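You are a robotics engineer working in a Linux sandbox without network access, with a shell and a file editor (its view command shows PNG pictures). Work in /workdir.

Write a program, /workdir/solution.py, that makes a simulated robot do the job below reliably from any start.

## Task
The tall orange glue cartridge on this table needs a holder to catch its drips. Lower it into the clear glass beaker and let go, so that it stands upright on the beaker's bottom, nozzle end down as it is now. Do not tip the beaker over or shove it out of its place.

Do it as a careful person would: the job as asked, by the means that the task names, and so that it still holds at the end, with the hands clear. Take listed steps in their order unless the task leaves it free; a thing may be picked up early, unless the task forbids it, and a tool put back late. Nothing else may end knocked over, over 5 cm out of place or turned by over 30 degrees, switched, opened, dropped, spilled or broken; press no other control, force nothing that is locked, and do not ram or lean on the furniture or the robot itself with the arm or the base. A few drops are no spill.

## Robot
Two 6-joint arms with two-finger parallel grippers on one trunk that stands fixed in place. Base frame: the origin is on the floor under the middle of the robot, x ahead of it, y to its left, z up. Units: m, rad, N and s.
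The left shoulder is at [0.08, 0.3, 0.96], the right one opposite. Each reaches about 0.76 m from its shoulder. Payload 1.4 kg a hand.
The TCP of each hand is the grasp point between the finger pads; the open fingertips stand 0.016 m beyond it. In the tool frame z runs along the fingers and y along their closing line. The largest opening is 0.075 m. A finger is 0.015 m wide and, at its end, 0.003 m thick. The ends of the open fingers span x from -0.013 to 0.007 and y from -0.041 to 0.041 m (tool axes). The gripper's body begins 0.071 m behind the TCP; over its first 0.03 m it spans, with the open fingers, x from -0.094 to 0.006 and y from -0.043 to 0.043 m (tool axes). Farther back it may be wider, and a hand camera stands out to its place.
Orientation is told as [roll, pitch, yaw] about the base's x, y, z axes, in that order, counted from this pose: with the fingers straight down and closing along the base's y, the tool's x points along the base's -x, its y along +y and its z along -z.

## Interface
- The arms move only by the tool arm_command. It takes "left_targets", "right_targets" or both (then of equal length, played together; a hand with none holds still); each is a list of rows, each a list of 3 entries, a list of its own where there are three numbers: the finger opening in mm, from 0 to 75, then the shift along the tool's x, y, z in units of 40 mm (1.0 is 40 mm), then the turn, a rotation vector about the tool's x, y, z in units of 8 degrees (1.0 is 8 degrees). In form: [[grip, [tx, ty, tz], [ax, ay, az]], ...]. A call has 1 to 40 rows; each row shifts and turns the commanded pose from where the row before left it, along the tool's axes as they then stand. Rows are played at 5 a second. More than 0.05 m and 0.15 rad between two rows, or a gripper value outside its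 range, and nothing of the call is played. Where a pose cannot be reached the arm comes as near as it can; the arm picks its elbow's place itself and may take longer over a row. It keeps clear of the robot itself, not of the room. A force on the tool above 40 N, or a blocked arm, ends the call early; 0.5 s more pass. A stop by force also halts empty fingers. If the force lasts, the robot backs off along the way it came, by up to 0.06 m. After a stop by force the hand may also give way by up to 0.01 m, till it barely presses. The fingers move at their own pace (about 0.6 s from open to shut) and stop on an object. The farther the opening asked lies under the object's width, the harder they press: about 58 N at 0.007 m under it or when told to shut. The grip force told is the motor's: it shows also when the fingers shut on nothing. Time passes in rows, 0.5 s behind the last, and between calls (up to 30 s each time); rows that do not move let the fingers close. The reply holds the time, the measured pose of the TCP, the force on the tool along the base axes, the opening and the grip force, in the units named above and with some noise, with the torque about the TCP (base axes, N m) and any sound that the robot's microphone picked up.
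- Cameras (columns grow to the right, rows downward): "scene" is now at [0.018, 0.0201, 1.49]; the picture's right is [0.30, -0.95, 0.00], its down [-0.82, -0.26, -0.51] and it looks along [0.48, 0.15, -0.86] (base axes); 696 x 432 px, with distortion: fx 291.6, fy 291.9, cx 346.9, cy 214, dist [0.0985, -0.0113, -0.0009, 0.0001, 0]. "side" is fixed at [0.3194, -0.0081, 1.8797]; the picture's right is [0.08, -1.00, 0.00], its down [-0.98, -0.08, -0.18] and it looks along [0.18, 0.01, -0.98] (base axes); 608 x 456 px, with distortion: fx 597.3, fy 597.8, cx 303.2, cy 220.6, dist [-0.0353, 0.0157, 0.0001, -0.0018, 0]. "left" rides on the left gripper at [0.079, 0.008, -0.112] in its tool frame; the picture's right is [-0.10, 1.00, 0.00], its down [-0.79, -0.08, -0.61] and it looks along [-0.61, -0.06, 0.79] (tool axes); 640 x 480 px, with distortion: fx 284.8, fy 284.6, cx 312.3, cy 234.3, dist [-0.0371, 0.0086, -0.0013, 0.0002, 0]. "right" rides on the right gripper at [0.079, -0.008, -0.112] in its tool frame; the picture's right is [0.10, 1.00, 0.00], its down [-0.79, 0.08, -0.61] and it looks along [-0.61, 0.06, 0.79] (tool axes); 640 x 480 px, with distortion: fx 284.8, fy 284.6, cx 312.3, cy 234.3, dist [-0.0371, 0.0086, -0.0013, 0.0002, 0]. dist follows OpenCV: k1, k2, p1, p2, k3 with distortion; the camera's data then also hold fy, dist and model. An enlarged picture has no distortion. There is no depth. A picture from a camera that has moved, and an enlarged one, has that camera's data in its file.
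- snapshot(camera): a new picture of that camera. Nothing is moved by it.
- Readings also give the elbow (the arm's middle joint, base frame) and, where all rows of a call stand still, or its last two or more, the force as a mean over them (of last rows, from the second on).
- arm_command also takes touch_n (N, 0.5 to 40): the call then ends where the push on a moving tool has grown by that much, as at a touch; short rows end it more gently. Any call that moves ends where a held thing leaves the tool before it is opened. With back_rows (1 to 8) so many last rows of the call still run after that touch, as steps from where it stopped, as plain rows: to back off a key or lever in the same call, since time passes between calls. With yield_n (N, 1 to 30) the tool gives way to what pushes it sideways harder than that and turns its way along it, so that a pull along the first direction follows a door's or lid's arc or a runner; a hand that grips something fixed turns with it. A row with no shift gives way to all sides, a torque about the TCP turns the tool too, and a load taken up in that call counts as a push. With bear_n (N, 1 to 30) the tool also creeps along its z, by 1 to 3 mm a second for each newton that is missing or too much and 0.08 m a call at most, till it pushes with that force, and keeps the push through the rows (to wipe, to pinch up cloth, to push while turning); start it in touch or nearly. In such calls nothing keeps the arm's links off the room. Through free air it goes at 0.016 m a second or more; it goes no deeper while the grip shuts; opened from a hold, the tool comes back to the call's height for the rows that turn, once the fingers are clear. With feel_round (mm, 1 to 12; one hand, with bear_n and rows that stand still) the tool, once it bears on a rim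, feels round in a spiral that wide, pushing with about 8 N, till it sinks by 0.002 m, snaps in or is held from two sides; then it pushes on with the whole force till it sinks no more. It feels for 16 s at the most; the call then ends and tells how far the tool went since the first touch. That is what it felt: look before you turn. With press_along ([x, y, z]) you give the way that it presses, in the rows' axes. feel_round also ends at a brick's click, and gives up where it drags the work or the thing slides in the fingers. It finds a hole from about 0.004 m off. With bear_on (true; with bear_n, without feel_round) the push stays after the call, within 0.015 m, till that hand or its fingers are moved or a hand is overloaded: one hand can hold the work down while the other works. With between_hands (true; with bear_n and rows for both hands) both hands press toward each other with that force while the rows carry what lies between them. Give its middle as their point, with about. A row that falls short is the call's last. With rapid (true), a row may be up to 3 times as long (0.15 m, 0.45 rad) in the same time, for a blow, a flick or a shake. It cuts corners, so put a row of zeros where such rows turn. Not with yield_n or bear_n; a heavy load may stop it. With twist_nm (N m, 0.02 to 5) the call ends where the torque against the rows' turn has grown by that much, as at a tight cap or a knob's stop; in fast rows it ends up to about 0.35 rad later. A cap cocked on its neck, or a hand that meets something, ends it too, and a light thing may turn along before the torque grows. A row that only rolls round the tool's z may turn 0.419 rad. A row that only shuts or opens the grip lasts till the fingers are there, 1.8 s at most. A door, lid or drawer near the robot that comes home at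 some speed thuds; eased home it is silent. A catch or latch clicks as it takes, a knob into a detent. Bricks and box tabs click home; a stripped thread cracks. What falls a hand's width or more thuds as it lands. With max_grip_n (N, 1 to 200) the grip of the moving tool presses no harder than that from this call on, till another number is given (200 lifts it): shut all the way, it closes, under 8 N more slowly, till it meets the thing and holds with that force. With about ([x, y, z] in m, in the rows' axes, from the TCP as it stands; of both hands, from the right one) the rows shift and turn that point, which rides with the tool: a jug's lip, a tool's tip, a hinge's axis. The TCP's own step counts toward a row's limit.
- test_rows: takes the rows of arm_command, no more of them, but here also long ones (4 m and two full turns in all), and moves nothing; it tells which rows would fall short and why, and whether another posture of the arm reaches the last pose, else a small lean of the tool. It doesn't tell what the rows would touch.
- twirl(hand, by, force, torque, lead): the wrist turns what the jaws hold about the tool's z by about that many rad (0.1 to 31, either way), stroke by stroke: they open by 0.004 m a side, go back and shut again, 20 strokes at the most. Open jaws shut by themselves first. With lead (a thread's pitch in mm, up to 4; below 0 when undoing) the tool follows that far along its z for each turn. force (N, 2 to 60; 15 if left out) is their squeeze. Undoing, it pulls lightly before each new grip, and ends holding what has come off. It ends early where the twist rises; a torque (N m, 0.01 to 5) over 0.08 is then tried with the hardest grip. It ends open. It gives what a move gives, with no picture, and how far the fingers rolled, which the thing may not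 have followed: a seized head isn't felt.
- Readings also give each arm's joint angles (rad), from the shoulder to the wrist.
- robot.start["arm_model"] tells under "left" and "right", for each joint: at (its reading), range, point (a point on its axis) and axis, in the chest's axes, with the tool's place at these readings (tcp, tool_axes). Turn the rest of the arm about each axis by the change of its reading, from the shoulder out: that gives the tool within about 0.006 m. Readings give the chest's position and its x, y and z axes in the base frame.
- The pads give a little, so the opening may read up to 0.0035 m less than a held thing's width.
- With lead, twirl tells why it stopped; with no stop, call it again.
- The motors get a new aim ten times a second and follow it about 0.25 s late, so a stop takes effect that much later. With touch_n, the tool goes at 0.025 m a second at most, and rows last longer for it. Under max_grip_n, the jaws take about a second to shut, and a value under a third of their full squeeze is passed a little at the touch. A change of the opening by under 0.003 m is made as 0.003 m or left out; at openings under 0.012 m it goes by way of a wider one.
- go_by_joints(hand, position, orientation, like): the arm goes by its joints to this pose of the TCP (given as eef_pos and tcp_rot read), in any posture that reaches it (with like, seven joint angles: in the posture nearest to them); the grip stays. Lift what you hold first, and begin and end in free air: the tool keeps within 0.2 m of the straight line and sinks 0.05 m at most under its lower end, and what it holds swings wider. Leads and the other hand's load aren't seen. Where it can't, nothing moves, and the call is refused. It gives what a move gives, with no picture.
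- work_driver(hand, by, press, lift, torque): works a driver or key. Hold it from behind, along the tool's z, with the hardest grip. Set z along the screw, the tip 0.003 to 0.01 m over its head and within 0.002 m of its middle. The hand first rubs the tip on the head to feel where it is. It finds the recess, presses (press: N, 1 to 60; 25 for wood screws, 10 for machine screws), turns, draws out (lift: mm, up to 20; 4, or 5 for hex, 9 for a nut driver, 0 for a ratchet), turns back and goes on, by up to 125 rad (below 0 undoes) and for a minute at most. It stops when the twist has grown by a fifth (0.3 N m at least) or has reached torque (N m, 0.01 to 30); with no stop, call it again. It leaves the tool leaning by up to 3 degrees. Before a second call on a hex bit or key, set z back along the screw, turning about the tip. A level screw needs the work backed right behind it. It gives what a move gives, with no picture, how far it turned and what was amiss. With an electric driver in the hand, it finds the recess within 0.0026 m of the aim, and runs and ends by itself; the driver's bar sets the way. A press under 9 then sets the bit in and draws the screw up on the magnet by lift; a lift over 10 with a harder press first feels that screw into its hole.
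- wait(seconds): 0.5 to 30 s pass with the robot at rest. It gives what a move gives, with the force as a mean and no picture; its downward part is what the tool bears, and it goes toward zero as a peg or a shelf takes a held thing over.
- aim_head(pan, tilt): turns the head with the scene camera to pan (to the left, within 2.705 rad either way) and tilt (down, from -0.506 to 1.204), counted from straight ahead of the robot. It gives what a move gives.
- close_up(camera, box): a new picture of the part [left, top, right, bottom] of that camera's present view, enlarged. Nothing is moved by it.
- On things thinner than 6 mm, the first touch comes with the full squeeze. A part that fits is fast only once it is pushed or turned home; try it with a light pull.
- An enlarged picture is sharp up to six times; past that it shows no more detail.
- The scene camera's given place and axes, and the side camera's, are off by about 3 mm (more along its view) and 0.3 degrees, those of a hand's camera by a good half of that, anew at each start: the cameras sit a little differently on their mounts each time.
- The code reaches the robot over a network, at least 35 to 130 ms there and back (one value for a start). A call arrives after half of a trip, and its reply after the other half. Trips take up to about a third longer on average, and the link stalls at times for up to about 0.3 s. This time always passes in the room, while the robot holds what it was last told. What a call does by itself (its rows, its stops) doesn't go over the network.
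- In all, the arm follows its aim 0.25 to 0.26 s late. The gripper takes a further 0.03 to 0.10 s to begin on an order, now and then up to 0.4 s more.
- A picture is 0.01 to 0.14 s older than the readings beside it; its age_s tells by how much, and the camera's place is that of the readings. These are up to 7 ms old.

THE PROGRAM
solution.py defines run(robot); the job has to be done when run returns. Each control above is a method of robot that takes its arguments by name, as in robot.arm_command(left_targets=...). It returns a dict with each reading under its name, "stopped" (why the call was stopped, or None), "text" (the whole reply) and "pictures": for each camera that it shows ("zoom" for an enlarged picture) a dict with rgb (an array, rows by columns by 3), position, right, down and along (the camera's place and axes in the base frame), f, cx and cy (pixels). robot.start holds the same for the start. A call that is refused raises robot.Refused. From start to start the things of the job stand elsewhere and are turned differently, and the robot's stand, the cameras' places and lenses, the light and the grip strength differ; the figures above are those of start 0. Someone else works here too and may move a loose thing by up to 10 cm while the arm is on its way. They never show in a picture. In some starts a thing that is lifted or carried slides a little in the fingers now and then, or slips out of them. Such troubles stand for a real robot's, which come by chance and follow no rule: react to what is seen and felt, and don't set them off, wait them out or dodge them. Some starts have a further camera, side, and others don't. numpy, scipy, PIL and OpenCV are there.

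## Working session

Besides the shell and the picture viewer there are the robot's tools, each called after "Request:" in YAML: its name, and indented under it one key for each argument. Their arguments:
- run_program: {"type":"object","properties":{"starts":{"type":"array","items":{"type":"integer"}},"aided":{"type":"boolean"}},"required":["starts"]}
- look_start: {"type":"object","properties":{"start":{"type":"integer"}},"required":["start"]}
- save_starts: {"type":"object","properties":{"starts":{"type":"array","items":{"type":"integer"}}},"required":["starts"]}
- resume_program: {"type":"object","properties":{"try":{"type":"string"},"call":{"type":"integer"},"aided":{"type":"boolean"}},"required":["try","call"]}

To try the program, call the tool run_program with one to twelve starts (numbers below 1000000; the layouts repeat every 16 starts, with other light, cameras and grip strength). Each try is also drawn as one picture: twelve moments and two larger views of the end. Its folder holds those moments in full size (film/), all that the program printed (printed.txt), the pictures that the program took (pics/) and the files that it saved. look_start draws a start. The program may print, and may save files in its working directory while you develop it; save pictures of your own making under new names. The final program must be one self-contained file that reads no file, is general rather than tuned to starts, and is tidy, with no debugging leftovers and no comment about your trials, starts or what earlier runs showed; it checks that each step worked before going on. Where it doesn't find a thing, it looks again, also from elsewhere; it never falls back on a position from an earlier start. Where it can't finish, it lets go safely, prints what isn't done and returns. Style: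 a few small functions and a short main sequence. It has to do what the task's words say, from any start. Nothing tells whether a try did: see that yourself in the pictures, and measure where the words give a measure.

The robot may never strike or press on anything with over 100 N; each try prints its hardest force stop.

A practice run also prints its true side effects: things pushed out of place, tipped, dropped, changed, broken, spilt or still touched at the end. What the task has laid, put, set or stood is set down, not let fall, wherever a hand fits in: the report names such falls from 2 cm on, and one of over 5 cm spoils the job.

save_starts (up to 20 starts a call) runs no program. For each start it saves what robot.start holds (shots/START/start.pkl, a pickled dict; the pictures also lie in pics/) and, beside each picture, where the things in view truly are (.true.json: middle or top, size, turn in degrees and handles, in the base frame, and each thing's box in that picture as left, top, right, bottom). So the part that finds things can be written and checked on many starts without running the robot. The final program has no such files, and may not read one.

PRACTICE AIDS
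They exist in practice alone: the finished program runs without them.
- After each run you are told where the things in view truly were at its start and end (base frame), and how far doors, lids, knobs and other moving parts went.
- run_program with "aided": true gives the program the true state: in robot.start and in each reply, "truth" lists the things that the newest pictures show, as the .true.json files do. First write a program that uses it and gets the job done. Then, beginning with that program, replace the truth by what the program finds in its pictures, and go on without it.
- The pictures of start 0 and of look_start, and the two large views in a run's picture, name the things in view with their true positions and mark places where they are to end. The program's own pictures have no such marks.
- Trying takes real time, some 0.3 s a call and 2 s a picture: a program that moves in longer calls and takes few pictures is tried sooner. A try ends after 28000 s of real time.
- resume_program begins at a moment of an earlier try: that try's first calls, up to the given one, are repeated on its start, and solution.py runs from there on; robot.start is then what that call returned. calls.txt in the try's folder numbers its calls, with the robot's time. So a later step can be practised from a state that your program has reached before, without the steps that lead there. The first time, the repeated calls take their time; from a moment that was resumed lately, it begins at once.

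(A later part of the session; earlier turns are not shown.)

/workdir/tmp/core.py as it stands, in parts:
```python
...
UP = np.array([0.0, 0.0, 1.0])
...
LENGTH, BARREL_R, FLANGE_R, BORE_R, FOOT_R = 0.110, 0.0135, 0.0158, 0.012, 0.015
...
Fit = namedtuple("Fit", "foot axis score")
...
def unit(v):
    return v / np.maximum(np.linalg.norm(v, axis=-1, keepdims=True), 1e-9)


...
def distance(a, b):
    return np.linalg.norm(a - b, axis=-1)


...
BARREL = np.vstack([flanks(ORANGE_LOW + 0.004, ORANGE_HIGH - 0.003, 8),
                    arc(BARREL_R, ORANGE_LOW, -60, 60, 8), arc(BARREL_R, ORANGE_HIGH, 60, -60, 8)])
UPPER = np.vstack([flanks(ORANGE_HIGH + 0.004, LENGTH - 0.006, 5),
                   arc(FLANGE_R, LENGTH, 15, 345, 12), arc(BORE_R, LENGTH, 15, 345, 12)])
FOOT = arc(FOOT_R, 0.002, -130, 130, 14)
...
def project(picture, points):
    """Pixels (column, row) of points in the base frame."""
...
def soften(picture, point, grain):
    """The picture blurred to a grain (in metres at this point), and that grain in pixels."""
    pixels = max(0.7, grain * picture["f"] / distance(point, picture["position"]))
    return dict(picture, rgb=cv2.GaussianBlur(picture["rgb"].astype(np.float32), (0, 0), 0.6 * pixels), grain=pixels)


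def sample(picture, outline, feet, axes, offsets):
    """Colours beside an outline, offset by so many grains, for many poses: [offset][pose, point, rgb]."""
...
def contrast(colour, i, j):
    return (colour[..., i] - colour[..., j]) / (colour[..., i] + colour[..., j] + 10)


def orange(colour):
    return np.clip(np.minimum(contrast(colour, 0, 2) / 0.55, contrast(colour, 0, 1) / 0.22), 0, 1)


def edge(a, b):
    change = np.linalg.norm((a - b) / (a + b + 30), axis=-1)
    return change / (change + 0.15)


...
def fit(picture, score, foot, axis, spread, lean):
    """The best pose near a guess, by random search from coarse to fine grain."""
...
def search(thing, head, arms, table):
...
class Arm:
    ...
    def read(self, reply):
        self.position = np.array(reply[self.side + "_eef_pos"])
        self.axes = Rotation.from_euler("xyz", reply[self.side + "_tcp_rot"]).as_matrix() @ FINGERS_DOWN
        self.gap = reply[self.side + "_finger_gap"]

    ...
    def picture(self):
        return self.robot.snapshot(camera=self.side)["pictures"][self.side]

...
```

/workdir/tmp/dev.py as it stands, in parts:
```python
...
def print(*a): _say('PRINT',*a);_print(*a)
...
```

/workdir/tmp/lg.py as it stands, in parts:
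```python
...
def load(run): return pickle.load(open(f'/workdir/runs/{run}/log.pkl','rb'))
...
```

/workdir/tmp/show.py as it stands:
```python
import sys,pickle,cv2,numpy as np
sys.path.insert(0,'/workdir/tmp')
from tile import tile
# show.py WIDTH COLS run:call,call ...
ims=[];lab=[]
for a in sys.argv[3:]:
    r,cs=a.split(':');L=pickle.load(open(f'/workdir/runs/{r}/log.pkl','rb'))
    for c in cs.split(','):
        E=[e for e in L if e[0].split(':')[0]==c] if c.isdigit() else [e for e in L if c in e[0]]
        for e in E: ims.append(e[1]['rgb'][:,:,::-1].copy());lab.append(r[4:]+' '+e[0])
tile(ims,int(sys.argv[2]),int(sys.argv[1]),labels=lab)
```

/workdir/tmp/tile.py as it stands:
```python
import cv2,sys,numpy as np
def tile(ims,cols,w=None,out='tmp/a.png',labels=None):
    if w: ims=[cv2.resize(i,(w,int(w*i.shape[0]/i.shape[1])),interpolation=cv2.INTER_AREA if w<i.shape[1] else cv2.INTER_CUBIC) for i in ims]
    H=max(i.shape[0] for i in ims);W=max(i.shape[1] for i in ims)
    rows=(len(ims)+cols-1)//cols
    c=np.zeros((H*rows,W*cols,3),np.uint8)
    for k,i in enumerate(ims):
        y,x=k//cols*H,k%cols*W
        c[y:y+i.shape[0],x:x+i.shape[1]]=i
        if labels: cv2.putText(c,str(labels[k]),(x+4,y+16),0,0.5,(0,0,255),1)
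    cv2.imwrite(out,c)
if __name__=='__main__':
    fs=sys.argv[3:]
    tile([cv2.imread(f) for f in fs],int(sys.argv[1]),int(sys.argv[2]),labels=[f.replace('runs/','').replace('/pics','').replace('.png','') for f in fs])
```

Request:
run_program:
  starts: [52,53,54,55,56,57,58,59,60,61,62,65]
  aided: true

```text
start 52: the program ran to its end; ended at 61 s after 65 calls; force stops 0; side effects: none; picture: runs/012_start52/film.png
truly, at the start (base frame, m): glue cartridge middle [0.425, 0.098, 0.905], turned 48.0 degrees; lab beaker middle [0.46, -0.06, 0.897], turned 155.0 degrees; shipping carton middle [0.56, 0.35, 0.9], turned -84.0 degrees
truly, at the end (base frame, m): glue cartridge middle [0.46, -0.055, 0.909], turned 32.0 degrees; lab beaker middle [0.46, -0.06, 0.897], turned 155.0 degrees; shipping carton middle [0.56, 0.35, 0.9], turned -84.0 degrees; component reel middle [0.539, 0.754, 0.858], turned -91.0 degrees
Done: the cartridge stands upright in the beaker.

start 53: the program ran to its end; ended at 63 s after 59 calls; force stops 0; side effects: none; picture: runs/012_start53/film.png
truly, at the start (base frame, m): glue cartridge middle [0.601, 0.066, 0.905], turned 155.0 degrees; lab beaker middle [0.601, -0.191, 0.897], turned -62.0 degrees; shipping carton middle [0.56, 0.3, 0.9], turned -84.0 degrees
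truly, at the end (base frame, m): glue cartridge middle [0.601, -0.195, 0.909], turned 131.0 degrees; lab beaker middle [0.601, -0.191, 0.897], turned -62.0 degrees; shipping carton middle [0.56, 0.3, 0.9], turned -84.0 degrees; component reel middle [0.539, 0.704, 0.858], turned -91.0 degrees
Done: the cartridge stands upright in the beaker.

start 54: the program ran to its end; ended at 59 s after 54 calls; force stops 0; side effects: none; picture: runs/012_start54/film.png
truly, at the start (base frame, m): glue cartridge middle [0.526, 0.074, 0.905], turned 180.0 degrees; lab beaker middle [0.522, -0.079, 0.897], turned 43.0 degrees; shipping carton middle [0.56, 0.3, 0.9], turned -84.0 degrees
truly, at the end (base frame, m): glue cartridge middle [0.522, -0.078, 0.909], turned 167.0 degrees; lab beaker middle [0.522, -0.079, 0.897], turned 43.0 degrees; shipping carton middle [0.56, 0.3, 0.9], turned -84.0 degrees; component reel middle [0.539, 0.704, 0.858], turned -91.0 degrees
Done: the cartridge stands upright in the beaker.

start 55: the program ran to its end; ended at 79 s after 74 calls; force stops 0; side effects: none; picture: runs/012_start55/film.png
truly, at the start (base frame, m): glue cartridge middle [0.594, 0.081, 0.905], turned -140.0 degrees; lab beaker middle [0.4, -0.087, 0.897], turned 112.0 degrees; shipping carton middle [0.51, 0.3, 0.9], turned -84.0 degrees; foam pad middle [0.75, 0.32, 0.863]; component reel middle [0.489, 0.704, 0.858], turned -91.0 degrees
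truly, at the end (base frame, m): glue cartridge middle [0.405, -0.088, 0.909], turned 160.0 degrees; lab beaker middle [0.4, -0.087, 0.897], turned 112.0 degrees; shipping carton middle [0.51, 0.3, 0.9], turned -84.0 degrees; component reel middle [0.489, 0.704, 0.858], turned -91.0 degrees; marker pen middle [0.707, 0.55, 0.859], turned -60.0 degrees
Trouble: the cartridge has been moved.
Done: the cartridge stands upright in the beaker.

start 56: the program ran to its end; ended at 64 s after 61 calls; force stops 0; side effects: none; picture: runs/012_start56/film.png
truly, at the start (base frame, m): glue cartridge middle [0.575, 0.062, 0.905], turned 45.0 degrees; lab beaker middle [0.621, -0.092, 0.897], turned -102.0 degrees; shipping carton middle [0.61, 0.35, 0.9], turned -84.0 degrees
truly, at the end (base frame, m): glue cartridge middle [0.623, -0.092, 0.909], turned 36.0 degrees; lab beaker middle [0.621, -0.092, 0.897], turned -102.0 degrees; shipping carton middle [0.61, 0.35, 0.9], turned -84.0 degrees; component reel middle [0.589, 0.754, 0.858], turned -91.0 degrees
Done: the cartridge stands upright in the beaker.

start 57: the program ran to its end; ended at 87 s after 80 calls; force stops 0; side effects: none; picture: runs/012_start57/film.png
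truly, at the start (base frame, m): glue cartridge middle [0.468, 0.056, 0.905], turned 43.0 degrees; lab beaker middle [0.547, -0.118, 0.897], turned -48.0 degrees; shipping carton middle [0.56, 0.3, 0.9], turned -84.0 degrees
truly, at the end (base frame, m): glue cartridge middle [0.545, -0.12, 0.909], turned 27.0 degrees; lab beaker middle [0.547, -0.118, 0.897], turned -49.0 degrees; shipping carton middle [0.56, 0.3, 0.9], turned -84.0 degrees; component reel middle [0.539, 0.704, 0.858], turned -91.0 degrees
Trouble: the right arm was stopped: stopped in row 4 (right hand): the held thing left the tool; the commanded pose is now the measured one.
Done: the cartridge stands upright in the beaker.

start 58: the program ran to its end; ended at 66 s after 66 calls; force stops 0; side effects: none; picture: runs/012_start58/film.png
truly, at the start (base frame, m): glue cartridge middle [0.517, 0.125, 0.905], turned -12.0 degrees; lab beaker middle [0.537, -0.067, 0.897], turned -106.0 degrees; shipping carton middle [0.56, 0.3, 0.9], turned -84.0 degrees
truly, at the end (base frame, m): glue cartridge middle [0.538, -0.07, 0.909], turned -48.0 degrees; lab beaker middle [0.537, -0.067, 0.897], turned -107.0 degrees; shipping carton middle [0.56, 0.3, 0.9], turned -84.0 degrees; component reel middle [0.539, 0.704, 0.858], turned -91.0 degrees; marker pen middle [0.698, 0.55, 0.859], turned -60.0 degrees
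Done: the cartridge stands upright in the beaker.

start 59: the program ran to its end; ended at 59 s after 54 calls; force stops 0; side effects: none; picture: runs/012_start59/film.png
truly, at the start (base frame, m): glue cartridge middle [0.659, 0.025, 0.905], turned 30.0 degrees; lab beaker middle [0.541, -0.13, 0.897], turned -7.0 degrees; shipping carton middle [0.56, 0.25, 0.9], turned -84.0 degrees; component reel middle [0.539, 0.654, 0.858], turned -91.0 degrees
truly, at the end (base frame, m): glue cartridge middle [0.545, -0.128, 0.909], turned 26.0 degrees; lab beaker middle [0.541, -0.13, 0.897], turned -7.0 degrees; shipping carton middle [0.56, 0.25, 0.9], turned -84.0 degrees; component reel middle [0.539, 0.654, 0.858], turned -91.0 degrees
Done: the cartridge stands upright in the beaker.

start 60: the program ran to its end; ended at 61 s after 56 calls; force stops 0; side effects: none; picture: runs/012_start60/film.png
truly, at the start (base frame, m): glue cartridge middle [0.405, 0.087, 0.905], turned 101.0 degrees; lab beaker middle [0.537, -0.089, 0.897], turned 130.0 degrees; shipping carton middle [0.51, 0.3, 0.9], turned -84.0 degrees; foam pad middle [0.75, 0.32, 0.863]; component reel middle [0.489, 0.704, 0.858], turned -91.0 degrees
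truly, at the end (base frame, m): glue cartridge middle [0.534, -0.088, 0.909], turned 75.0 degrees; lab beaker middle [0.537, -0.089, 0.897], turned 130.0 degrees; shipping carton middle [0.51, 0.3, 0.9], turned -84.0 degrees; component reel middle [0.489, 0.704, 0.858], turned -91.0 degrees
Done: the cartridge stands upright in the beaker.

start 61: the program ran to its end; ended at 61 s after 57 calls; force stops 0; side effects: none; picture: runs/012_start61/film.png
truly, at the start (base frame, m): glue cartridge middle [0.443, 0.104, 0.905], turned 164.0 degrees; lab beaker middle [0.513, -0.05, 0.897], turned 132.0 degrees; shipping carton middle [0.51, 0.3, 0.9], turned -84.0 degrees; component reel middle [0.489, 0.704, 0.858], turned -91.0 degrees; foam pad middle [0.75, 0.32, 0.863]
truly, at the end (base frame, m): glue cartridge middle [0.512, -0.051, 0.909], turned 144.0 degrees; lab beaker middle [0.513, -0.05, 0.897], turned 132.0 degrees; shipping carton middle [0.51, 0.3, 0.9], turned -84.0 degrees; component reel middle [0.489, 0.704, 0.858], turned -91.0 degrees; marker pen middle [0.707, 0.55, 0.859], turned -60.0 degrees
Done: the cartridge stands upright in the beaker.

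start 62: the program ran to its end; ended at 59 s after 57 calls; force stops 0; side effects: none; picture: runs/012_start62/film.png
truly, at the start (base frame, m): glue cartridge middle [0.661, 0.133, 0.905], turned 95.0 degrees; lab beaker middle [0.541, -0.051, 0.897], turned 10.0 degrees; shipping carton middle [0.56, 0.3, 0.9], turned -84.0 degrees
truly, at the end (base frame, m): glue cartridge middle [0.545, -0.053, 0.909], turned 71.0 degrees; lab beaker middle [0.541, -0.051, 0.897], turned 10.0 degrees; shipping carton middle [0.56, 0.3, 0.9], turned -84.0 degrees; component reel middle [0.539, 0.704, 0.858], turned -91.0 degrees
Done: the cartridge stands upright in the beaker.

start 65: the program ran to its end; ended at 106 s after 105 calls; force stops 0; side effects: none; picture: runs/012_start65/film.png
truly, at the start (base frame, m): glue cartridge middle [0.698, 0.037, 0.905], turned 93.0 degrees; lab beaker middle [0.676, -0.054, 0.897], turned 6.0 degrees; shipping carton middle [0.61, 0.3, 0.9], turned -84.0 degrees
truly, at the end (base frame, m): glue cartridge middle [0.686, -0.052, 0.909], turned 73.0 degrees; lab beaker middle [0.676, -0.054, 0.897], turned 6.0 degrees; shipping carton middle [0.61, 0.3, 0.9], turned -84.0 degrees; component reel middle [0.589, 0.704, 0.858], turned -91.0 degrees
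Trouble: the right arm was stopped: stopped in row 4 (right hand): the held thing left the tool; the commanded pose is now the measured one.
Done: the cartridge stands upright in the beaker.
```

```bash
cd /workdir; V=-v python3 tmp/st.py 012
```

```text
start52 pick(-10,-3,-2) lift(-10,-4,-3)[32] lift(-10,-3,-3)[149] cent(-10,-4,-2)[128] cent(-10,-4,-2)[135] lowe(-10,-4,-2)[96]=1002/2 lowe(-10,-4,-1)[57]=963/2 lowe(-10,-4,-3)[33]=939/2 lowe(-10,-4,-2)[16]=922/2 | c:see=1.01 b:see=0.72 c:hand=0.92 c:carried=0.92
start53 pick(-11,2,-1) lift(-10,1,-3)[34] lift(-10,1,-3)[148] cent(-9,1,-7)[130] lowe(-8,0,-7)[92]=999/2 lowe(-11,2,-1)[58]=966/1 lowe(-10,2,-7)[33]=940/0 lowe(-10,2,-6)[16]=923/0 | c:see=1.07 b:see=0.58 c:hand=0.87 c:carried=0.96
start54 pick(-5,2,-5) lift(-5,1,-5)[36] lift(-6,1,-7)[124] cent(-5,1,-4)[134] lowe(-5,1,-4)[94]=1002/0 lowe(-5,1,-4)[54]=962/0 lowe(-5,1,-5)[29]=937/1 | c:see=1.09 b:see=0.75 c:hand=1.03 c:carried=1.12
start55 !the cartridge has been moved. pick(-6,-1,2) lift(-6,-1,1)[36] lift(-6,-1,2)[130] cent(-6,-0,3)[139] cent(-6,-0,2)[134] lowe(-6,-0,3)[88]=989/2 lowe(-6,-0,2)[49]=950/2 lowe(-6,1,2)[24]=925/2 lowe(-8,1,4)[8]=909/1 | c:see=0.68 b:see=0.69 c:hand=0.72 c:carried=0.93
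start56 pick(-6,-2,-3) lift(-6,-1,-1)[37] lift(-3,-2,-4)[125] cent(-3,-1,-4)[138] cent(-3,-2,-4)[127] lowe(-4,-1,-3)[90]=996/1 lowe(-5,-0,-2)[52]=957/1 lowe(-3,-2,-4)[33]=939/2 lowe(-3,-2,-4)[20]=927/3 | c:see=0.97 b:see=0.61 c:hand=0.81 c:carried=0.75
start57 pick(-7,-1,-3) !the right arm was stopped: stopped in row 4 ( pick(-7,-1,-4) lift(-7,-1,-5)[37] lift(-7,-1,-3)[147] cent(-8,-1,-2)[130] lowe(-7,-1,-4)[85]=992/1 lowe(-7,-1,-4)[46]=953/1 lowe(-7,-1,-4)[27]=934/1 | c:see=1.03 b:see=0.69 c:hand=0.84 c:carried=1.05
start58 pick(-6,1,0) lift(-6,1,-0)[41] lift(-6,1,0)[122] cent(-6,0,1)[135] lowe(-6,0,0)[95]=1004/1 lowe(-5,0,-1)[55]=963/1 lowe(-5,0,-1)[35]=943/1 lowe(-6,0,0)[17]=926/2 | c:see=0.84 b:see=0.73 c:hand=0.81 c:carried=0.91
start59 pick(-10,-2,2) lift(-10,-2,3)[46] lift(-9,-2,2)[137] cent(-9,-2,2)[133] lowe(-9,-2,2)[94]=1000/1 lowe(-10,-2,5)[62]=969/1 lowe(-9,-2,2)[29]=936/1 | c:see=1.03 b:see=0.63 c:hand=0.89 c:carried=0.89
start60 pick(-3,-1,-2) lift(-2,-1,-3)[37] lift(-2,-1,-3)[143] cent(-3,-0,-2)[131] lowe(-3,-0,-2)[87]=994/2 lowe(-2,-1,-2)[46]=952/2 lowe(-2,-1,-3)[22]=929/2 | c:see=1.01 b:see=0.61 c:hand=0.93 c:carried=1.01
start61 pick(-6,-0,-2) lift(-6,-1,-2)[42] lift(-7,-1,-2)[139] cent(-6,-0,-1)[133] lowe(-6,-0,-2)[93]=999/1 lowe(-6,-1,-2)[53]=959/1 lowe(-5,-0,-2)[29]=936/1 lowe(-5,-1,-1)[20]=927/1 | c:see=1.03 b:see=0.75 c:hand=0.98 c:carried=1.0
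start62 pick(-11,-0,-0) lift(-10,-0,-2)[36] lift(-11,-1,0)[148] cent(-11,-1,1)[132] lowe(-11,-1,0)[86]=989/1 lowe(-10,-1,-1)[50]=953/1 lowe(-10,-1,-0)[35]=939/0 lowe(-11,-1,1)[14]=919/0 | c:see=1.0 b:see=0.64 c:hand=0.7 c:carried=0.73
start65 pick(-11,-1,-2) !the right arm was stopped: stopped in row 4 ( pick(-10,-1,-3) lift(-9,-0,-4)[42] lift(-10,-0,-3)[141] cent(-9,-0,-3)[131] cent(-8,-0,-3)[134] lowe(-9,-0,-4)[98]=1002/2 lowe(-9,-1,-3)[71]=977/2 lowe(-9,-3,-3)[32]=938/2 lowe(-14,-2,0)[21]=923/2 lowe(-9,-0,-3)[4]=910/3 | c:see=1.02 b:see=0.51 c:hand=0.62 c:carried=0.69
```

```bash
cd /workdir; grep -A1 "pick_up" runs/012_start60/trace.txt | cut -c1-100 | tail -22; grep -B3 -A6 "PRINT Tr" runs/012_start65/trace.txt | cut -c1-130;  grep "lower\|let_go\|survey" runs/012_start65/trace.txt | cut -c1-110 | tail -24 | head -20; python3 tmp/show.py 480 4 012_start55:13 012_start65:lower
```

```text
13 pick_up/go t17.7 r 21 [389 57 1068] [ -0. -51.  47.] gap 0.062 F [ 0. -0. -0.] 
14 pick_up/see close_up scene glu [405 87 905] t0 lab [537 -89 897] t0
    fit cart foot [416 90 839] mid [416 90 894] lean [-0.   0.3] s 1.06
15 pick_up/go t19.4 r 4 [387 61 996] [ -0. -50.  48.] gap 0.062 F [2. 1. 3.] 
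16 pick_up/sight_grasp/see_cartridge snapshot right glu [405 87 905] t0 lab [537 -89 897] t0
    fit cart foot [405 105 861] mid [405 102 916] lean [ 0.  -2.5] s 0.93
17 pick_up/go t21.1 r 4 [386 78 977] [  2. -49.  47.] gap 0.062 F [-3. -4. -1.] 
18 pick_up/sight_grasp/see_cartridge snapshot right glu [405 87 905] t0 lab [537 -89 897] t0
    fit cart foot [404 104 862] mid [404 101 916] lean [-0.2 -2.9] s 0.97
19 pick_up/settle t22.8 r 4 [396 91 967] [  2. -49.  47.] gap 0.062 F [-4. -5. -0.] 
20 pick_up/settle t23.6 r 1 [399 93 964] [  2. -49.  47.] gap 0.062 F [-4. -4. -0.] 
21 pick_up/settle t24.5 r 1 [400 96 964] [  2. -49.  47.] gap 0.062 F [-3. -4. -1.] 
22 pick_up/sight_grasp/see_cartridge snapshot right glu [405 87 905] t0 lab [537 -89 897] t0
    fit cart foot [403 103 861] mid [403 100 916] lean [-0.3 -2.9] s 0.99
23 pick_up/grip t27.0 r 1 [402 98 967] [  3. -50.  46.] gap 0.0306 F [ 0. -0.  1.] 
24 pick_up/__init__/_look snapshot right glu [405 87 905] t0 lab [537 -89 897] t0
    fit cart foot [403 103 861] mid [403 100 916] lean [-0.1 -3.2] s 1.02
    fit cart foot [698 49 875] mid [694 43 930] lean [-3.4 -6. ] s 0.95
    hold top [-11 -1 -2] axis [-54.7  -1.9 -17. ] rise 
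37 lift/go t38.7 r 4 [689 39 1004] [  7. -78.  26.] gap 0.0074 F [8. 4. 2.] stopped in row 4 (right hand): the held thing left the
PRINT Trouble: the right arm was stopped: stopped in row 4 (right hand): the held thing left the tool; the commanded pose is now t
38 clear_hands/let_go/grip t39.7 r 1 [689 39 1002] [  7. -78.  26.] gap 0.0411 F [2. 0. 0.] 
39 clear_hands/let_go t41.9 r 8 [661 22 1047] [  7. -78.  26.] gap 0.0411 F [7. 5. 1.] 
40 clear_hands/park t43.3 r 4 [632 3 1066] [  7. -77.  26.] gap 0.0411 F [7. 4. 2.] 
41 clear_hands/park t46.7 r 14 [360 -463 1095] [  1. -60. -30.] gap 0.0411 F [ 1.  1. -1.] 
42 survey/search/views aim_head {'pan': -0.050823937962148305, 'tilt': 0.9125500715946712}
43 survey/search/views snapshot scene glu [695 35 905] t0 lab [676 -54 897] t0
80 lower t82.8 r 6 [671 -50 1072] [ -4. -80.  25.] gap 0.0311 F [6. 2. 0.] 
81 lower/_look/look snapshot right glu [679 -55 1002] t2 lab [676 -54 897] t0
82 lower t84.9 r 6 [670 -49 1045] [ -4. -81.  25.] gap 0.0311 F [-4. -1.  1.] 
83 lower/_look/look snapshot right glu [679 -53 977] t2 lab [676 -54 897] t0
84 lower t86.9 r 6 [670 -48 1007] [ -4. -81.  25.] gap 0.0311 F [ 0. -0.  1.] 
85 lower/_look/look snapshot right glu [680 -52 938] t2 lab [676 -54 897] t0
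86 lower t88.3 r 3 [671 -48 992] [ -4. -81.  25.] gap 0.0311 F [ 0. -1.  2.] 
87 lower/_look/look snapshot right glu [680 -52 923] t2 lab [676 -54 897] t0
88 lower t89.6 r 2 [670 -49 979] [ -4. -81.  25.] gap 0.0311 F [1. 0. 1.] 
89 lower t90.4 r 1 [670 -49 978] [ -4. -81.  25.] gap 0.0311 F [2. 1. 2.] 
90 lower t91.2 r 1 [670 -48 978] [ -4. -82.  25.] gap 0.0311 F [2. 1. 2.] 
91 lower t92.0 r 1 [671 -48 978] [ -4. -82.  25.] gap 0.0311 F [3. 2. 1.] 
92 lower/_look/look snapshot right glu [682 -51 910] t3 lab [676 -54 897] t0
93 lower t93.2 r 2 [671 -48 978] [ -4. -82.  25.] gap 0.0311 F [-0. -1.  0.] 
94 let_go/grip t94.3 r 1 [671 -48 978] [ -4. -82.  25.] gap 0.0411 F [2. 1. 0.] 
95 let_go t96.5 r 8 [641 -60 1021] [ -4. -82.  25.] gap 0.0411 F [ 9.  4. -2.] 
98 survey/search/views aim_head {'pan': -0.05241553988703501, 'tilt': 0.9125102779426558}
99 survey/search/views snapshot scene glu [686 -52 909] t0 lab [676 -54 897] t0
100 survey/search/views close_up scene glu [686 -52 909] t0 lab [676 -54 897] t0
101 survey/search/see close_up scene glu [686 -52 909] t0 lab [676 -54 897] t0
```

View /workdir/tmp/a.png

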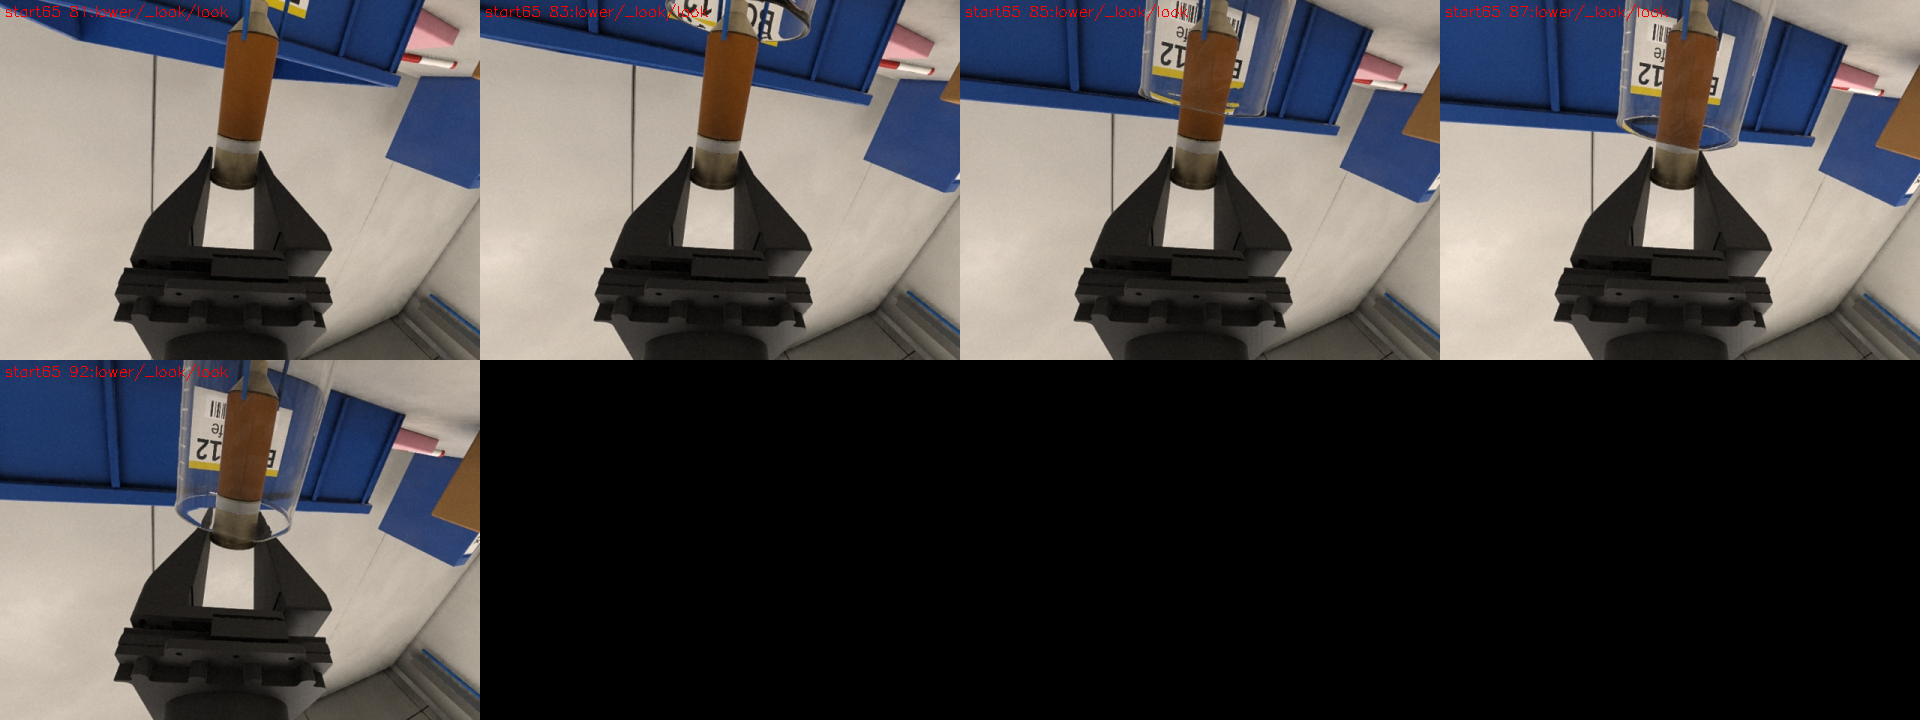

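```bash
cd /workdir; cat > tmp/ev5.py <<'E'
import sys,glob,re,pickle; sys.path.insert(0,'tmp')
from core import *
np.set_printoptions(linewidth=200,suppress=True,precision=2)
rng=np.random.default_rng(0)
res={}
for d in sorted(glob.glob('runs/012_*')+glob.glob('runs/010_*')):
    L=pickle.load(open(d+'/log.pkl','rb'));T=open(d+'/trace.txt').read().split('\n')
    e=[e for e in L if 'see_cartridge' in e[0] and 'dist' in e[1]][0];n=e[0].split(':')[0]
    i=[i for i,l in enumerate(T) if l.startswith(n+' ')][0]
    m=re.search(r'foot \[(.*?)\] mid \[(.*?)\]',T[i+1]);foot=np.array(m.group(1).split(),float)/1000;mid=np.array(m.group(2).split(),float)/1000
    for spread in(0.012,0.018):
        for off in(0.025,0.04,0.07,0.1):
            for k in range(3):
                v=unit(rng.normal(size=3)*[1,1,1 if off<0.05 else 0])*off
                f=fit(e[1],cartridge_score,mid-0.055*UP+v,UP,spread,0.08)
                res.setdefault((spread,off),[]).append((distance(f.foot+0.055*f.axis,mid),f.score))
for k,v in res.items():
    v=np.array(v);ok=v[:,0]<0.006
    print(k,'found',ok.mean().round(2),'min true',v[ok,1].min().round(2) if ok.any() else '','false scores',np.sort(v[~ok,1])[::-1][:6],'their errors',v[~ok,0][np.argsort(-v[~ok,1])][:6])
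E
python3 tmp/ev5.py
```

```text
(0.012, 0.025) found 0.96 min true 0.55 false scores [0.79 0.78 0.48] their errors [0.03 0.03 0.04]
(0.012, 0.04) found 0.89 min true 0.63 false scores [0.83 0.83 0.81 0.72 0.47 0.46] their errors [0.03 0.03 0.03 0.03 0.04 0.04]
(0.012, 0.07) found 0.33 min true 0.79 false scores [0.86 0.7  0.7  0.68 0.68 0.68] their errors [0.03 0.01 0.01 0.06 0.07 0.04]
(0.012, 0.1) found 0.03 min true 1.07 false scores [0.69 0.69 0.63 0.63 0.62 0.61] their errors [0.06 0.02 0.14 0.09 0.1  0.09]
(0.018, 0.025) found 0.93 min true 0.66 false scores [0.8  0.79 0.79 0.78 0.78] their errors [0.03 0.03 0.03 0.03 0.03]
(0.018, 0.04) found 0.89 min true 0.67 false scores [0.8  0.79 0.78 0.78 0.77 0.75] their errors [0.03 0.03 0.03 0.03 0.03 0.03]
(0.018, 0.07) found 0.5 min true 0.65 false scores [0.85 0.85 0.84 0.82 0.67 0.64] their errors [0.03 0.03 0.03 0.03 0.07 0.05]
(0.018, 0.1) found 0.17 min true 0.74 false scores [0.69 0.61 0.6  0.6  0.6  0.59] their errors [0.06 0.14 0.11 0.08 0.1  0.12]
```

```bash
cd /workdir; cat > tmp/ev6.py <<'E'
import sys,glob,re,pickle; sys.path.insert(0,'tmp')
from core import *
from tile import tile
def draw(pic,foot,axis):
    im=pic['rgb'][:,:,::-1].copy()
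    side = unit(np.cross(pic["position"] - foot, axis));fr=np.array([side,np.cross(axis,side),axis])
    for o in (BARREL,UPPER,FOOT):
        for q in project(pic,foot+o[:,:3]@fr): cv2.circle(im,tuple(q.round().astype(int)),1,(0,255,0),-1)
    return im
def cases(pats=('012','010')):
  for d in sorted(sum([glob.glob(f'runs/{p}_*') for p in pats],[])):
    L=pickle.load(open(d+'/log.pkl','rb'));T=open(d+'/trace.txt').read().split('\n')
    e=[e for e in L if 'see_cartridge' in e[0] and 'dist' in e[1]][0];n=e[0].split(':')[0]
    i=[i for i,l in enumerate(T) if l.startswith(n+' ')][0]
    m=re.search(r'foot \[(.*?)\] mid \[(.*?)\]',T[i+1]);foot=np.array(m.group(1).split(),float)/1000;mid=np.array(m.group(2).split(),float)/1000
    yield d,e[1],foot,mid
if __name__=='__main__':
  rng=np.random.default_rng(0);out=[]
  for d,pic,foot,mid in cases():
    for off in(0.03,0.04,0.07,0.1):
        for k in range(2):
            v=unit(rng.normal(size=3)*[1,1,1 if off<0.05 else 0])*off
            f=fit(pic,cartridge_score,mid-0.055*UP+v,UP,0.014,0.08)
            err=distance(f.foot+0.055*f.axis,mid)
            if err>0.008: out.append((f.score,f'{d[14:]} s{f.score:.2f} e{err*1000:.0f}',draw(pic,f.foot,f.axis)[:260,130:530]))
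  out.sort(key=lambda x:-x[0]);out=out[:16]
  tile([o[2] for o in out],4,labels=[o[1] for o in out])
E
python3 tmp/ev6.py
```

```text
(no output)
```

View /workdir/tmp/a.png

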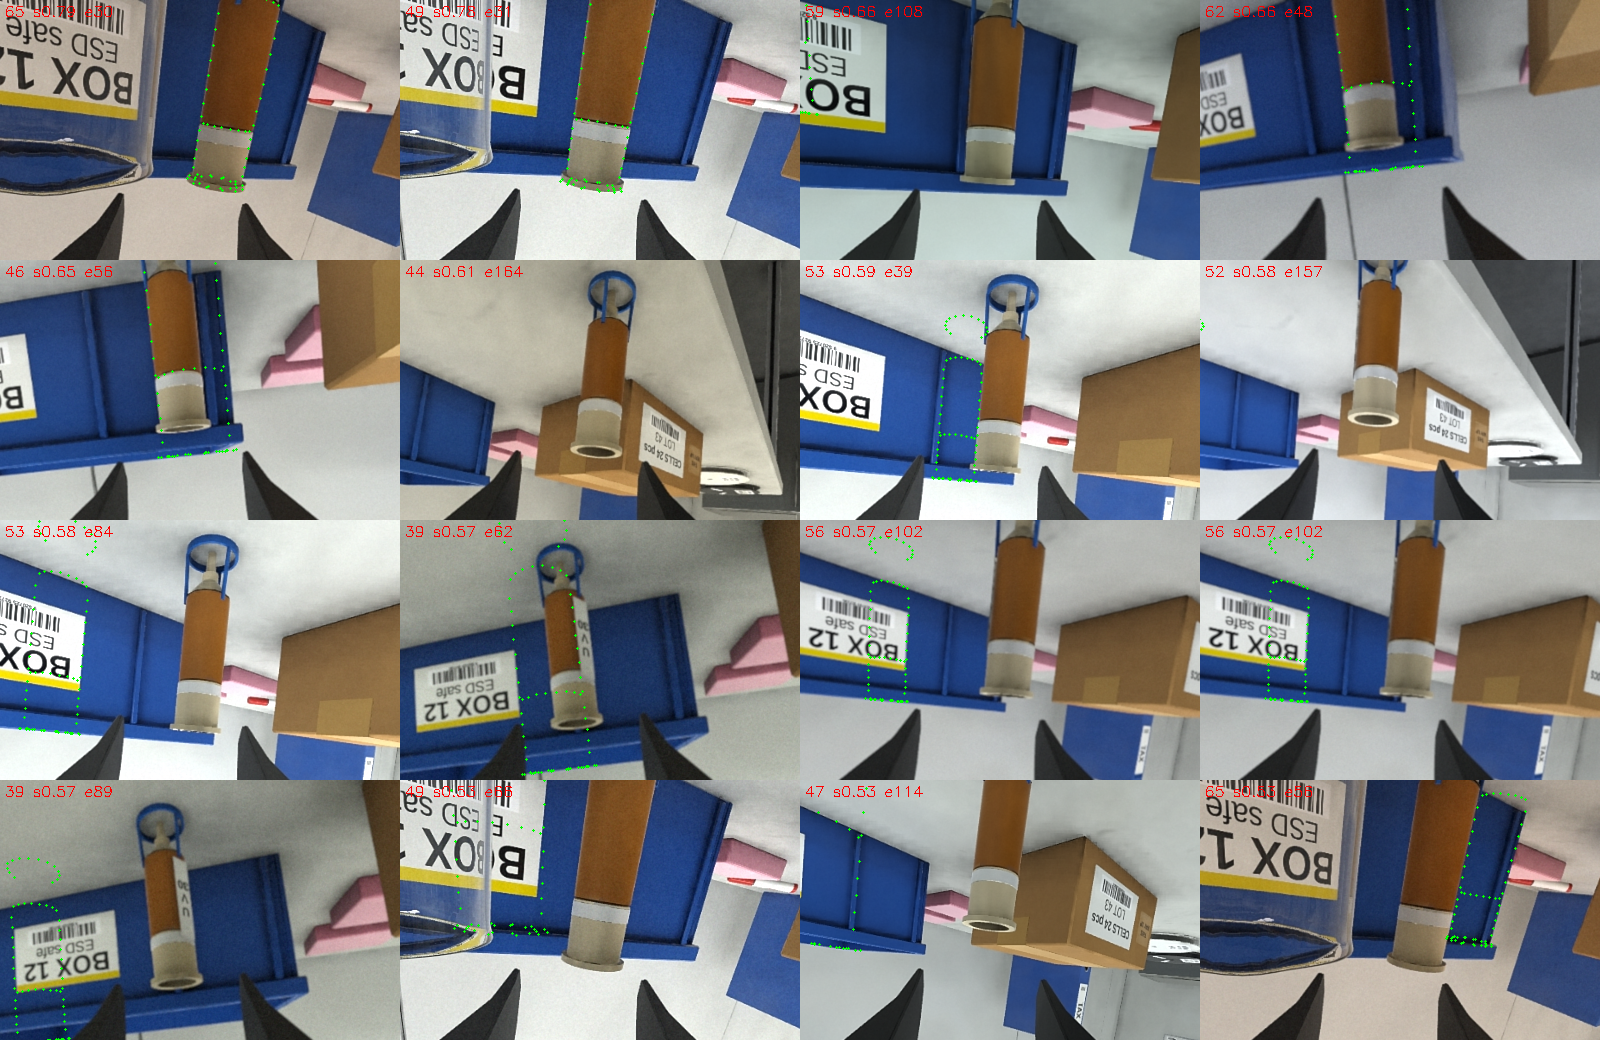

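```bash
cd /workdir; cat > tmp/ev7.py <<'E'
import sys; sys.path.insert(0,'tmp')
from ev6 import *
import time
np.set_printoptions(linewidth=200,suppress=True,precision=2)
def score2(picture, feet, axes):
    inner, outer = sample(picture, BARREL, feet, axes, (1, -1))
    fill=orange(inner)
    barrel = fill - orange(outer) + edge(inner, outer)
    upper = edge(*sample(picture, UPPER, feet, axes, (1, -1)))
    ring, inside, outside = [contrast(c, 2, 0) for c in sample(picture, FOOT, feet, axes, (0, 2.5, -2.5))]
    foot = np.clip(ring - np.maximum(inside, outside), -0.1, 0.4)
    return (0.5 * barrel.mean(1) + 0.5 * upper.mean(1) + foot.mean(1))*np.minimum(1,fill.mean(1)/0.6)
def fit2(picture, score, foot, axis, spread, lean,grains,counts,keep=25):
    random = np.random.default_rng(0)
    side = unit(np.cross(axis, picture["position"] - foot))
    leans = lean * np.array([side, np.cross(axis, side)])
    def poses(x):
        axes = unit(axis + x[:, 3:] @ leans)
        return foot + x[:, :3] * spread + LENGTH / 2 * (axis - axes), axes
    mean, cover = np.zeros(5), np.eye(5)
    for grain in grains:
        soft = soften(picture, foot, grain)
        for count in counts:
            x = random.multivariate_normal(mean, cover, count)
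            best = x[np.argsort(0.005 * (x * x).sum(1) - score(soft, *poses(x)))[:keep]]
            move = best.mean(0) - mean
            cover = 0.3 * cover + 0.7 * np.cov(best.T) + 0.35 * np.outer(move, move) + 1e-5 * np.eye(5)
            mean = mean + move
        cover = 3 * cover
    feet, axes = poses(mean[None])
    return Fit(feet[0], axes[0], score(soft, feet, axes)[0])
if __name__=='__main__':
  C=[]
  for d,pic,foot,mid in cases():
    fs=[fit2(pic,score2,mid-0.055*UP+dz*UP,UP,0.012,0.08,(0.003,0.0015,0.0008),(2000,1000)+(300,)*6) for dz in(-0.03,0,0.03)]
    f=max(fs,key=lambda f:f.score);m=f.foot+0.055*f.axis;C.append((d,pic,m))
    if distance(m,mid)>0.004: print(d,(m-mid)*1000,[round(f.score,2) for f in fs])
  for name,sp,g,c in(('gate',0.014,(0.003,0.0015,0.0008),(2000,1000)+(300,)*6),('coarse',0.016,(0.005,0.0025,0.0013,0.0008),(2000,1000)+(300,)*4)):
    rng=np.random.default_rng(0);t=time.time();n=0
    for off in(0.02,0.04,0.07,0.1):
        v=[]
        for d,pic,mid in C:
            for k in range(3):
                f=fit2(pic,score2,mid-0.055*UP+unit(rng.normal(size=3)*[1,1,1 if off<0.05 else 0])*off,UP,sp,0.08,g,c);n+=1
                v.append((distance(f.foot+0.055*f.axis,mid),f.score))
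        v=np.array(v);ok=v[:,0]<0.006
        print(name,off,'found',ok.mean().round(2),'min true',v[ok,1].min().round(2) if ok.any() else '','false scores',np.sort(v[~ok,1])[::-1][:6],'their errors',v[~ok,0][np.argsort(-v[~ok,1])][:6]*1000)
    print((time.time()-t)/n)
E
python3 tmp/ev7.py; grep -A1 "sight_grasp" runs/012_start65/trace.txt | cut -c1-100 | head -20
```

```text
runs/010_start39 [ 5.65 -0.14 -3.43] [np.float32(0.54), np.float32(0.58), np.float32(0.61)]
runs/010_start49 [-8.86 -5.47 28.9 ] [np.float32(0.77), np.float32(0.79), np.float32(0.8)]
runs/012_start55 [ 4.7   0.41 -2.41] [np.float32(0.66), np.float32(0.71), np.float32(0.75)]
runs/012_start56 [ 3.44  2.89 -0.77] [np.float32(0.72), np.float32(0.74), np.float32(0.77)]
runs/012_start65 [-6.46 -5.68 28.96] [np.float32(0.66), np.float32(0.78), np.float32(0.7)]
gate 0.02 found 0.99 min true 0.54 false scores [0.73] their errors [6.06]
gate 0.04 found 0.88 min true 0.56 false scores [0.63 0.62 0.62 0.55 0.47 0.47] their errors [ 6.14 10.43 10.47 72.58 34.93 34.82]
gate 0.07 found 0.47 min true 0.62 false scores [0.59 0.58 0.58 0.53 0.47 0.47] their errors [ 33.21  85.12  10.54 113.87  73.16  85.14]
gate 0.1 found 0.12 min true 0.81 false scores [0.62 0.58 0.57 0.54 0.52 0.51] their errors [ 85.1   99.31  38.69  96.18 113.98  96.15]
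0.12858804232544369
coarse 0.02 found 0.94 min true 0.53 false scores [0.76 0.71 0.5  0.39] their errors [ 6.08  6.25 23.59 31.19]
coarse 0.04 found 0.9 min true 0.54 false scores [0.62 0.62 0.49 0.49 0.46 0.46] their errors [10.3  10.31 43.42 25.15 25.01 44.87]
coarse 0.07 found 0.61 min true 0.57 false scores [0.95 0.61 0.58 0.58 0.53 0.53] their errors [  6.33  10.33  10.36  85.13  73.62 113.92]
coarse 0.1 found 0.26 min true 0.7 false scores [0.59 0.58 0.54 0.52 0.51 0.5 ] their errors [ 84.95  97.22  96.2  113.99  96.17 114.11]
0.14451615429586834
16 pick_up/sight_grasp/see_cartridge snapshot right glu [698 37 905] t0 lab [676 -54 897] t0
    fit cart foot [704 58 848] mid [700 54 902] lean [-4.6 -4.5] s 0.68
--
18 pick_up/sight_grasp/see_cartridge snapshot right glu [698 37 905] t0 lab [676 -54 897] t0
    fit cart foot [696 51 875] mid [693 46 929] lean [-3.5 -5.3] s 0.90
--
22 pick_up/sight_grasp/see_cartridge snapshot right glu [698 37 905] t0 lab [676 -54 897] t0
    fit cart foot [697 49 874] mid [693 43 929] lean [-4.2 -5.8] s 0.91
--
30 pick_up/sight_grasp/see_cartridge snapshot right glu [698 37 905] t0 lab [676 -54 897] t0
    fit cart foot [699 48 875] mid [695 43 930] lean [-4.6 -5.6] s 0.88
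--
34 pick_up/sight_grasp/see_cartridge snapshot right glu [698 37 905] t0 lab [676 -54 897] t0
    fit cart foot [700 49 876] mid [695 43 930] lean [-5.3 -6.1] s 0.91
--
53 pick_up/sight_grasp/see_cartridge snapshot right glu [695 35 905] t0 lab [676 -54 897] t0
    fit cart foot [701 55 848] mid [697 52 902] lean [-4.7 -3. ] s 0.62
--
55 pick_up/sight_grasp/see_cartridge snapshot right glu [695 35 905] t0 lab [676 -54 897] t0
    fit cart foot [692 48 874] mid [689 43 929] lean [-3.1 -5.2] s 0.90
```

```bash
cd /workdir; cat > tmp/ev8.py <<'E'
import sys; sys.path.insert(0,'tmp')
from ev7 import *
out=[];ims=[]
for d,pic,foot,mid in cases():
    fs=[fit2(pic,cartridge_score,mid-0.055*UP+dz*UP,UP,0.012,0.08,(0.003,0.0015,0.0008),(2000,1000)+(300,)*6) for dz in(-0.03,0,0.03)]
    f=max(fs,key=lambda f:f.score)
    soft=soften(pic,f.foot,0.0008)
    inner,outer=sample(soft,BARREL,f.foot[None],f.axis[None],(1,-1))
    deep,=sample(soft,BARREL,f.foot[None],f.axis[None],(3,))
    o=orange(inner)[0];print(d[5:],f'{f.score:.2f}','fill',o.reshape(4,8).mean(1),'deep',orange(deep)[0].reshape(4,8).mean(1),'out',orange(outer)[0].reshape(4,8).mean(1),'sag',round((f.foot[2]-0.85)*1000))
    if f.score<0.86: ims.append(cv2.resize(draw(pic,f.foot,f.axis)[:260,230:430],None,fx=1.5,fy=1.5))
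tile(ims,6)
E
python3 tmp/ev8.py
```

```text
010_start3 1.04 fill [0.53 0.53 0.6  0.81] deep [0.81 0.83 0.84 0.8 ] out [0.15 0.15 0.15 0.28] sag 3
010_start30 1.09 fill [0.42 0.4  0.49 0.74] deep [0.85 0.86 0.76 0.72] out [0.   0.   0.12 0.18] sag 4
010_start39 0.96 fill [0.49 0.   0.36 0.34] deep [0.8  0.   0.65 0.46] out [0.02 0.   0.06 0.08] sag 14
010_start43 0.95 fill [0.22 0.65 0.51 0.72] deep [0.73 0.98 0.71 0.81] out [0.   0.02 0.14 0.21] sag 24
010_start44 1.08 fill [0.52 0.67 0.51 0.82] deep [0.78 0.94 0.79 0.9 ] out [0.23 0.39 0.09 0.27] sag 12
010_start45 1.01 fill [0.48 0.57 0.55 0.76] deep [0.75 0.85 0.76 0.87] out [0.21 0.39 0.13 0.23] sag -1
010_start46 0.91 fill [0.56 0.26 0.46 0.65] deep [0.88 0.64 0.75 0.73] out [0.06 0.   0.1  0.19] sag 5
010_start47 0.77 fill [0.34 0.71 0.79 0.61] deep [0.64 0.87 0.88 0.73] out [0.02 0.33 0.73 0.07] sag 2
010_start48 1.07 fill [0.44 0.41 0.51 0.68] deep [0.78 0.73 0.73 0.75] out [0.13 0.09 0.13 0.25] sag 7
010_start49 0.79 fill [0.56 0.7  0.94 0.66] deep [0.88 0.99 0.94 0.8 ] out [0.   0.   0.89 0.09] sag 25
010_start50 1.03 fill [0.41 0.57 0.54 0.71] deep [0.67 0.88 0.8  0.83] out [0.26 0.29 0.09 0.2 ] sag 1
010_start51 1.01 fill [0.47 0.49 0.58 0.75] deep [0.79 0.8  0.8  0.79] out [0.11 0.12 0.12 0.23] sag 4
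012_start52 0.95 fill [0.3  0.6  0.49 0.61] deep [0.6  0.89 0.77 0.75] out [0.05 0.14 0.11 0.15] sag -7
012_start53 1.06 fill [0.23 0.55 0.51 0.59] deep [0.74 0.91 0.7  0.69] out [0.   0.12 0.08 0.08] sag 19
012_start54 1.10 fill [0.41 0.47 0.42 0.67] deep [0.74 0.84 0.73 0.77] out [0.08 0.16 0.05 0.19] sag 12
012_start55 0.93 fill [0.55 0.09 0.43 0.6 ] deep [0.89 0.1  0.83 0.65] out [0.06 0.04 0.14 0.24] sag 13
012_start56 0.84 fill [0.12 0.65 0.32 0.43] deep [0.52 0.9  0.62 0.71] out [0.   0.17 0.07 0.07] sag 20
012_start57 0.89 fill [0.33 0.39 0.38 0.51] deep [0.64 0.76 0.67 0.74] out [0.05 0.09 0.07 0.12] sag 0
012_start58 0.92 fill [0.56 0.65 0.38 0.4 ] deep [0.73 0.95 0.72 0.5 ] out [0.43 0.59 0.07 0.1 ] sag 17
012_start59 0.99 fill [0.25 0.62 0.54 0.58] deep [0.69 0.88 0.71 0.71] out [0.   0.01 0.16 0.05] sag 25
012_start60 0.99 fill [0.46 0.65 0.44 0.76] deep [0.75 0.92 0.78 0.92] out [0.26 0.41 0.13 0.31] sag 11
012_start61 1.02 fill [0.46 0.57 0.54 0.78] deep [0.73 0.84 0.77 0.83] out [0.14 0.38 0.09 0.23] sag 1
012_start62 0.72 fill [0.29 0.39 0.86 0.54] deep [0.68 0.73 0.92 0.69] out [0.   0.03 0.81 0.17] sag 2
012_start65 0.78 fill [0.69 0.63 0.83 0.85] deep [0.97 0.99 0.87 0.94] out [0.   0.   0.71 0.27] sag 26
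```

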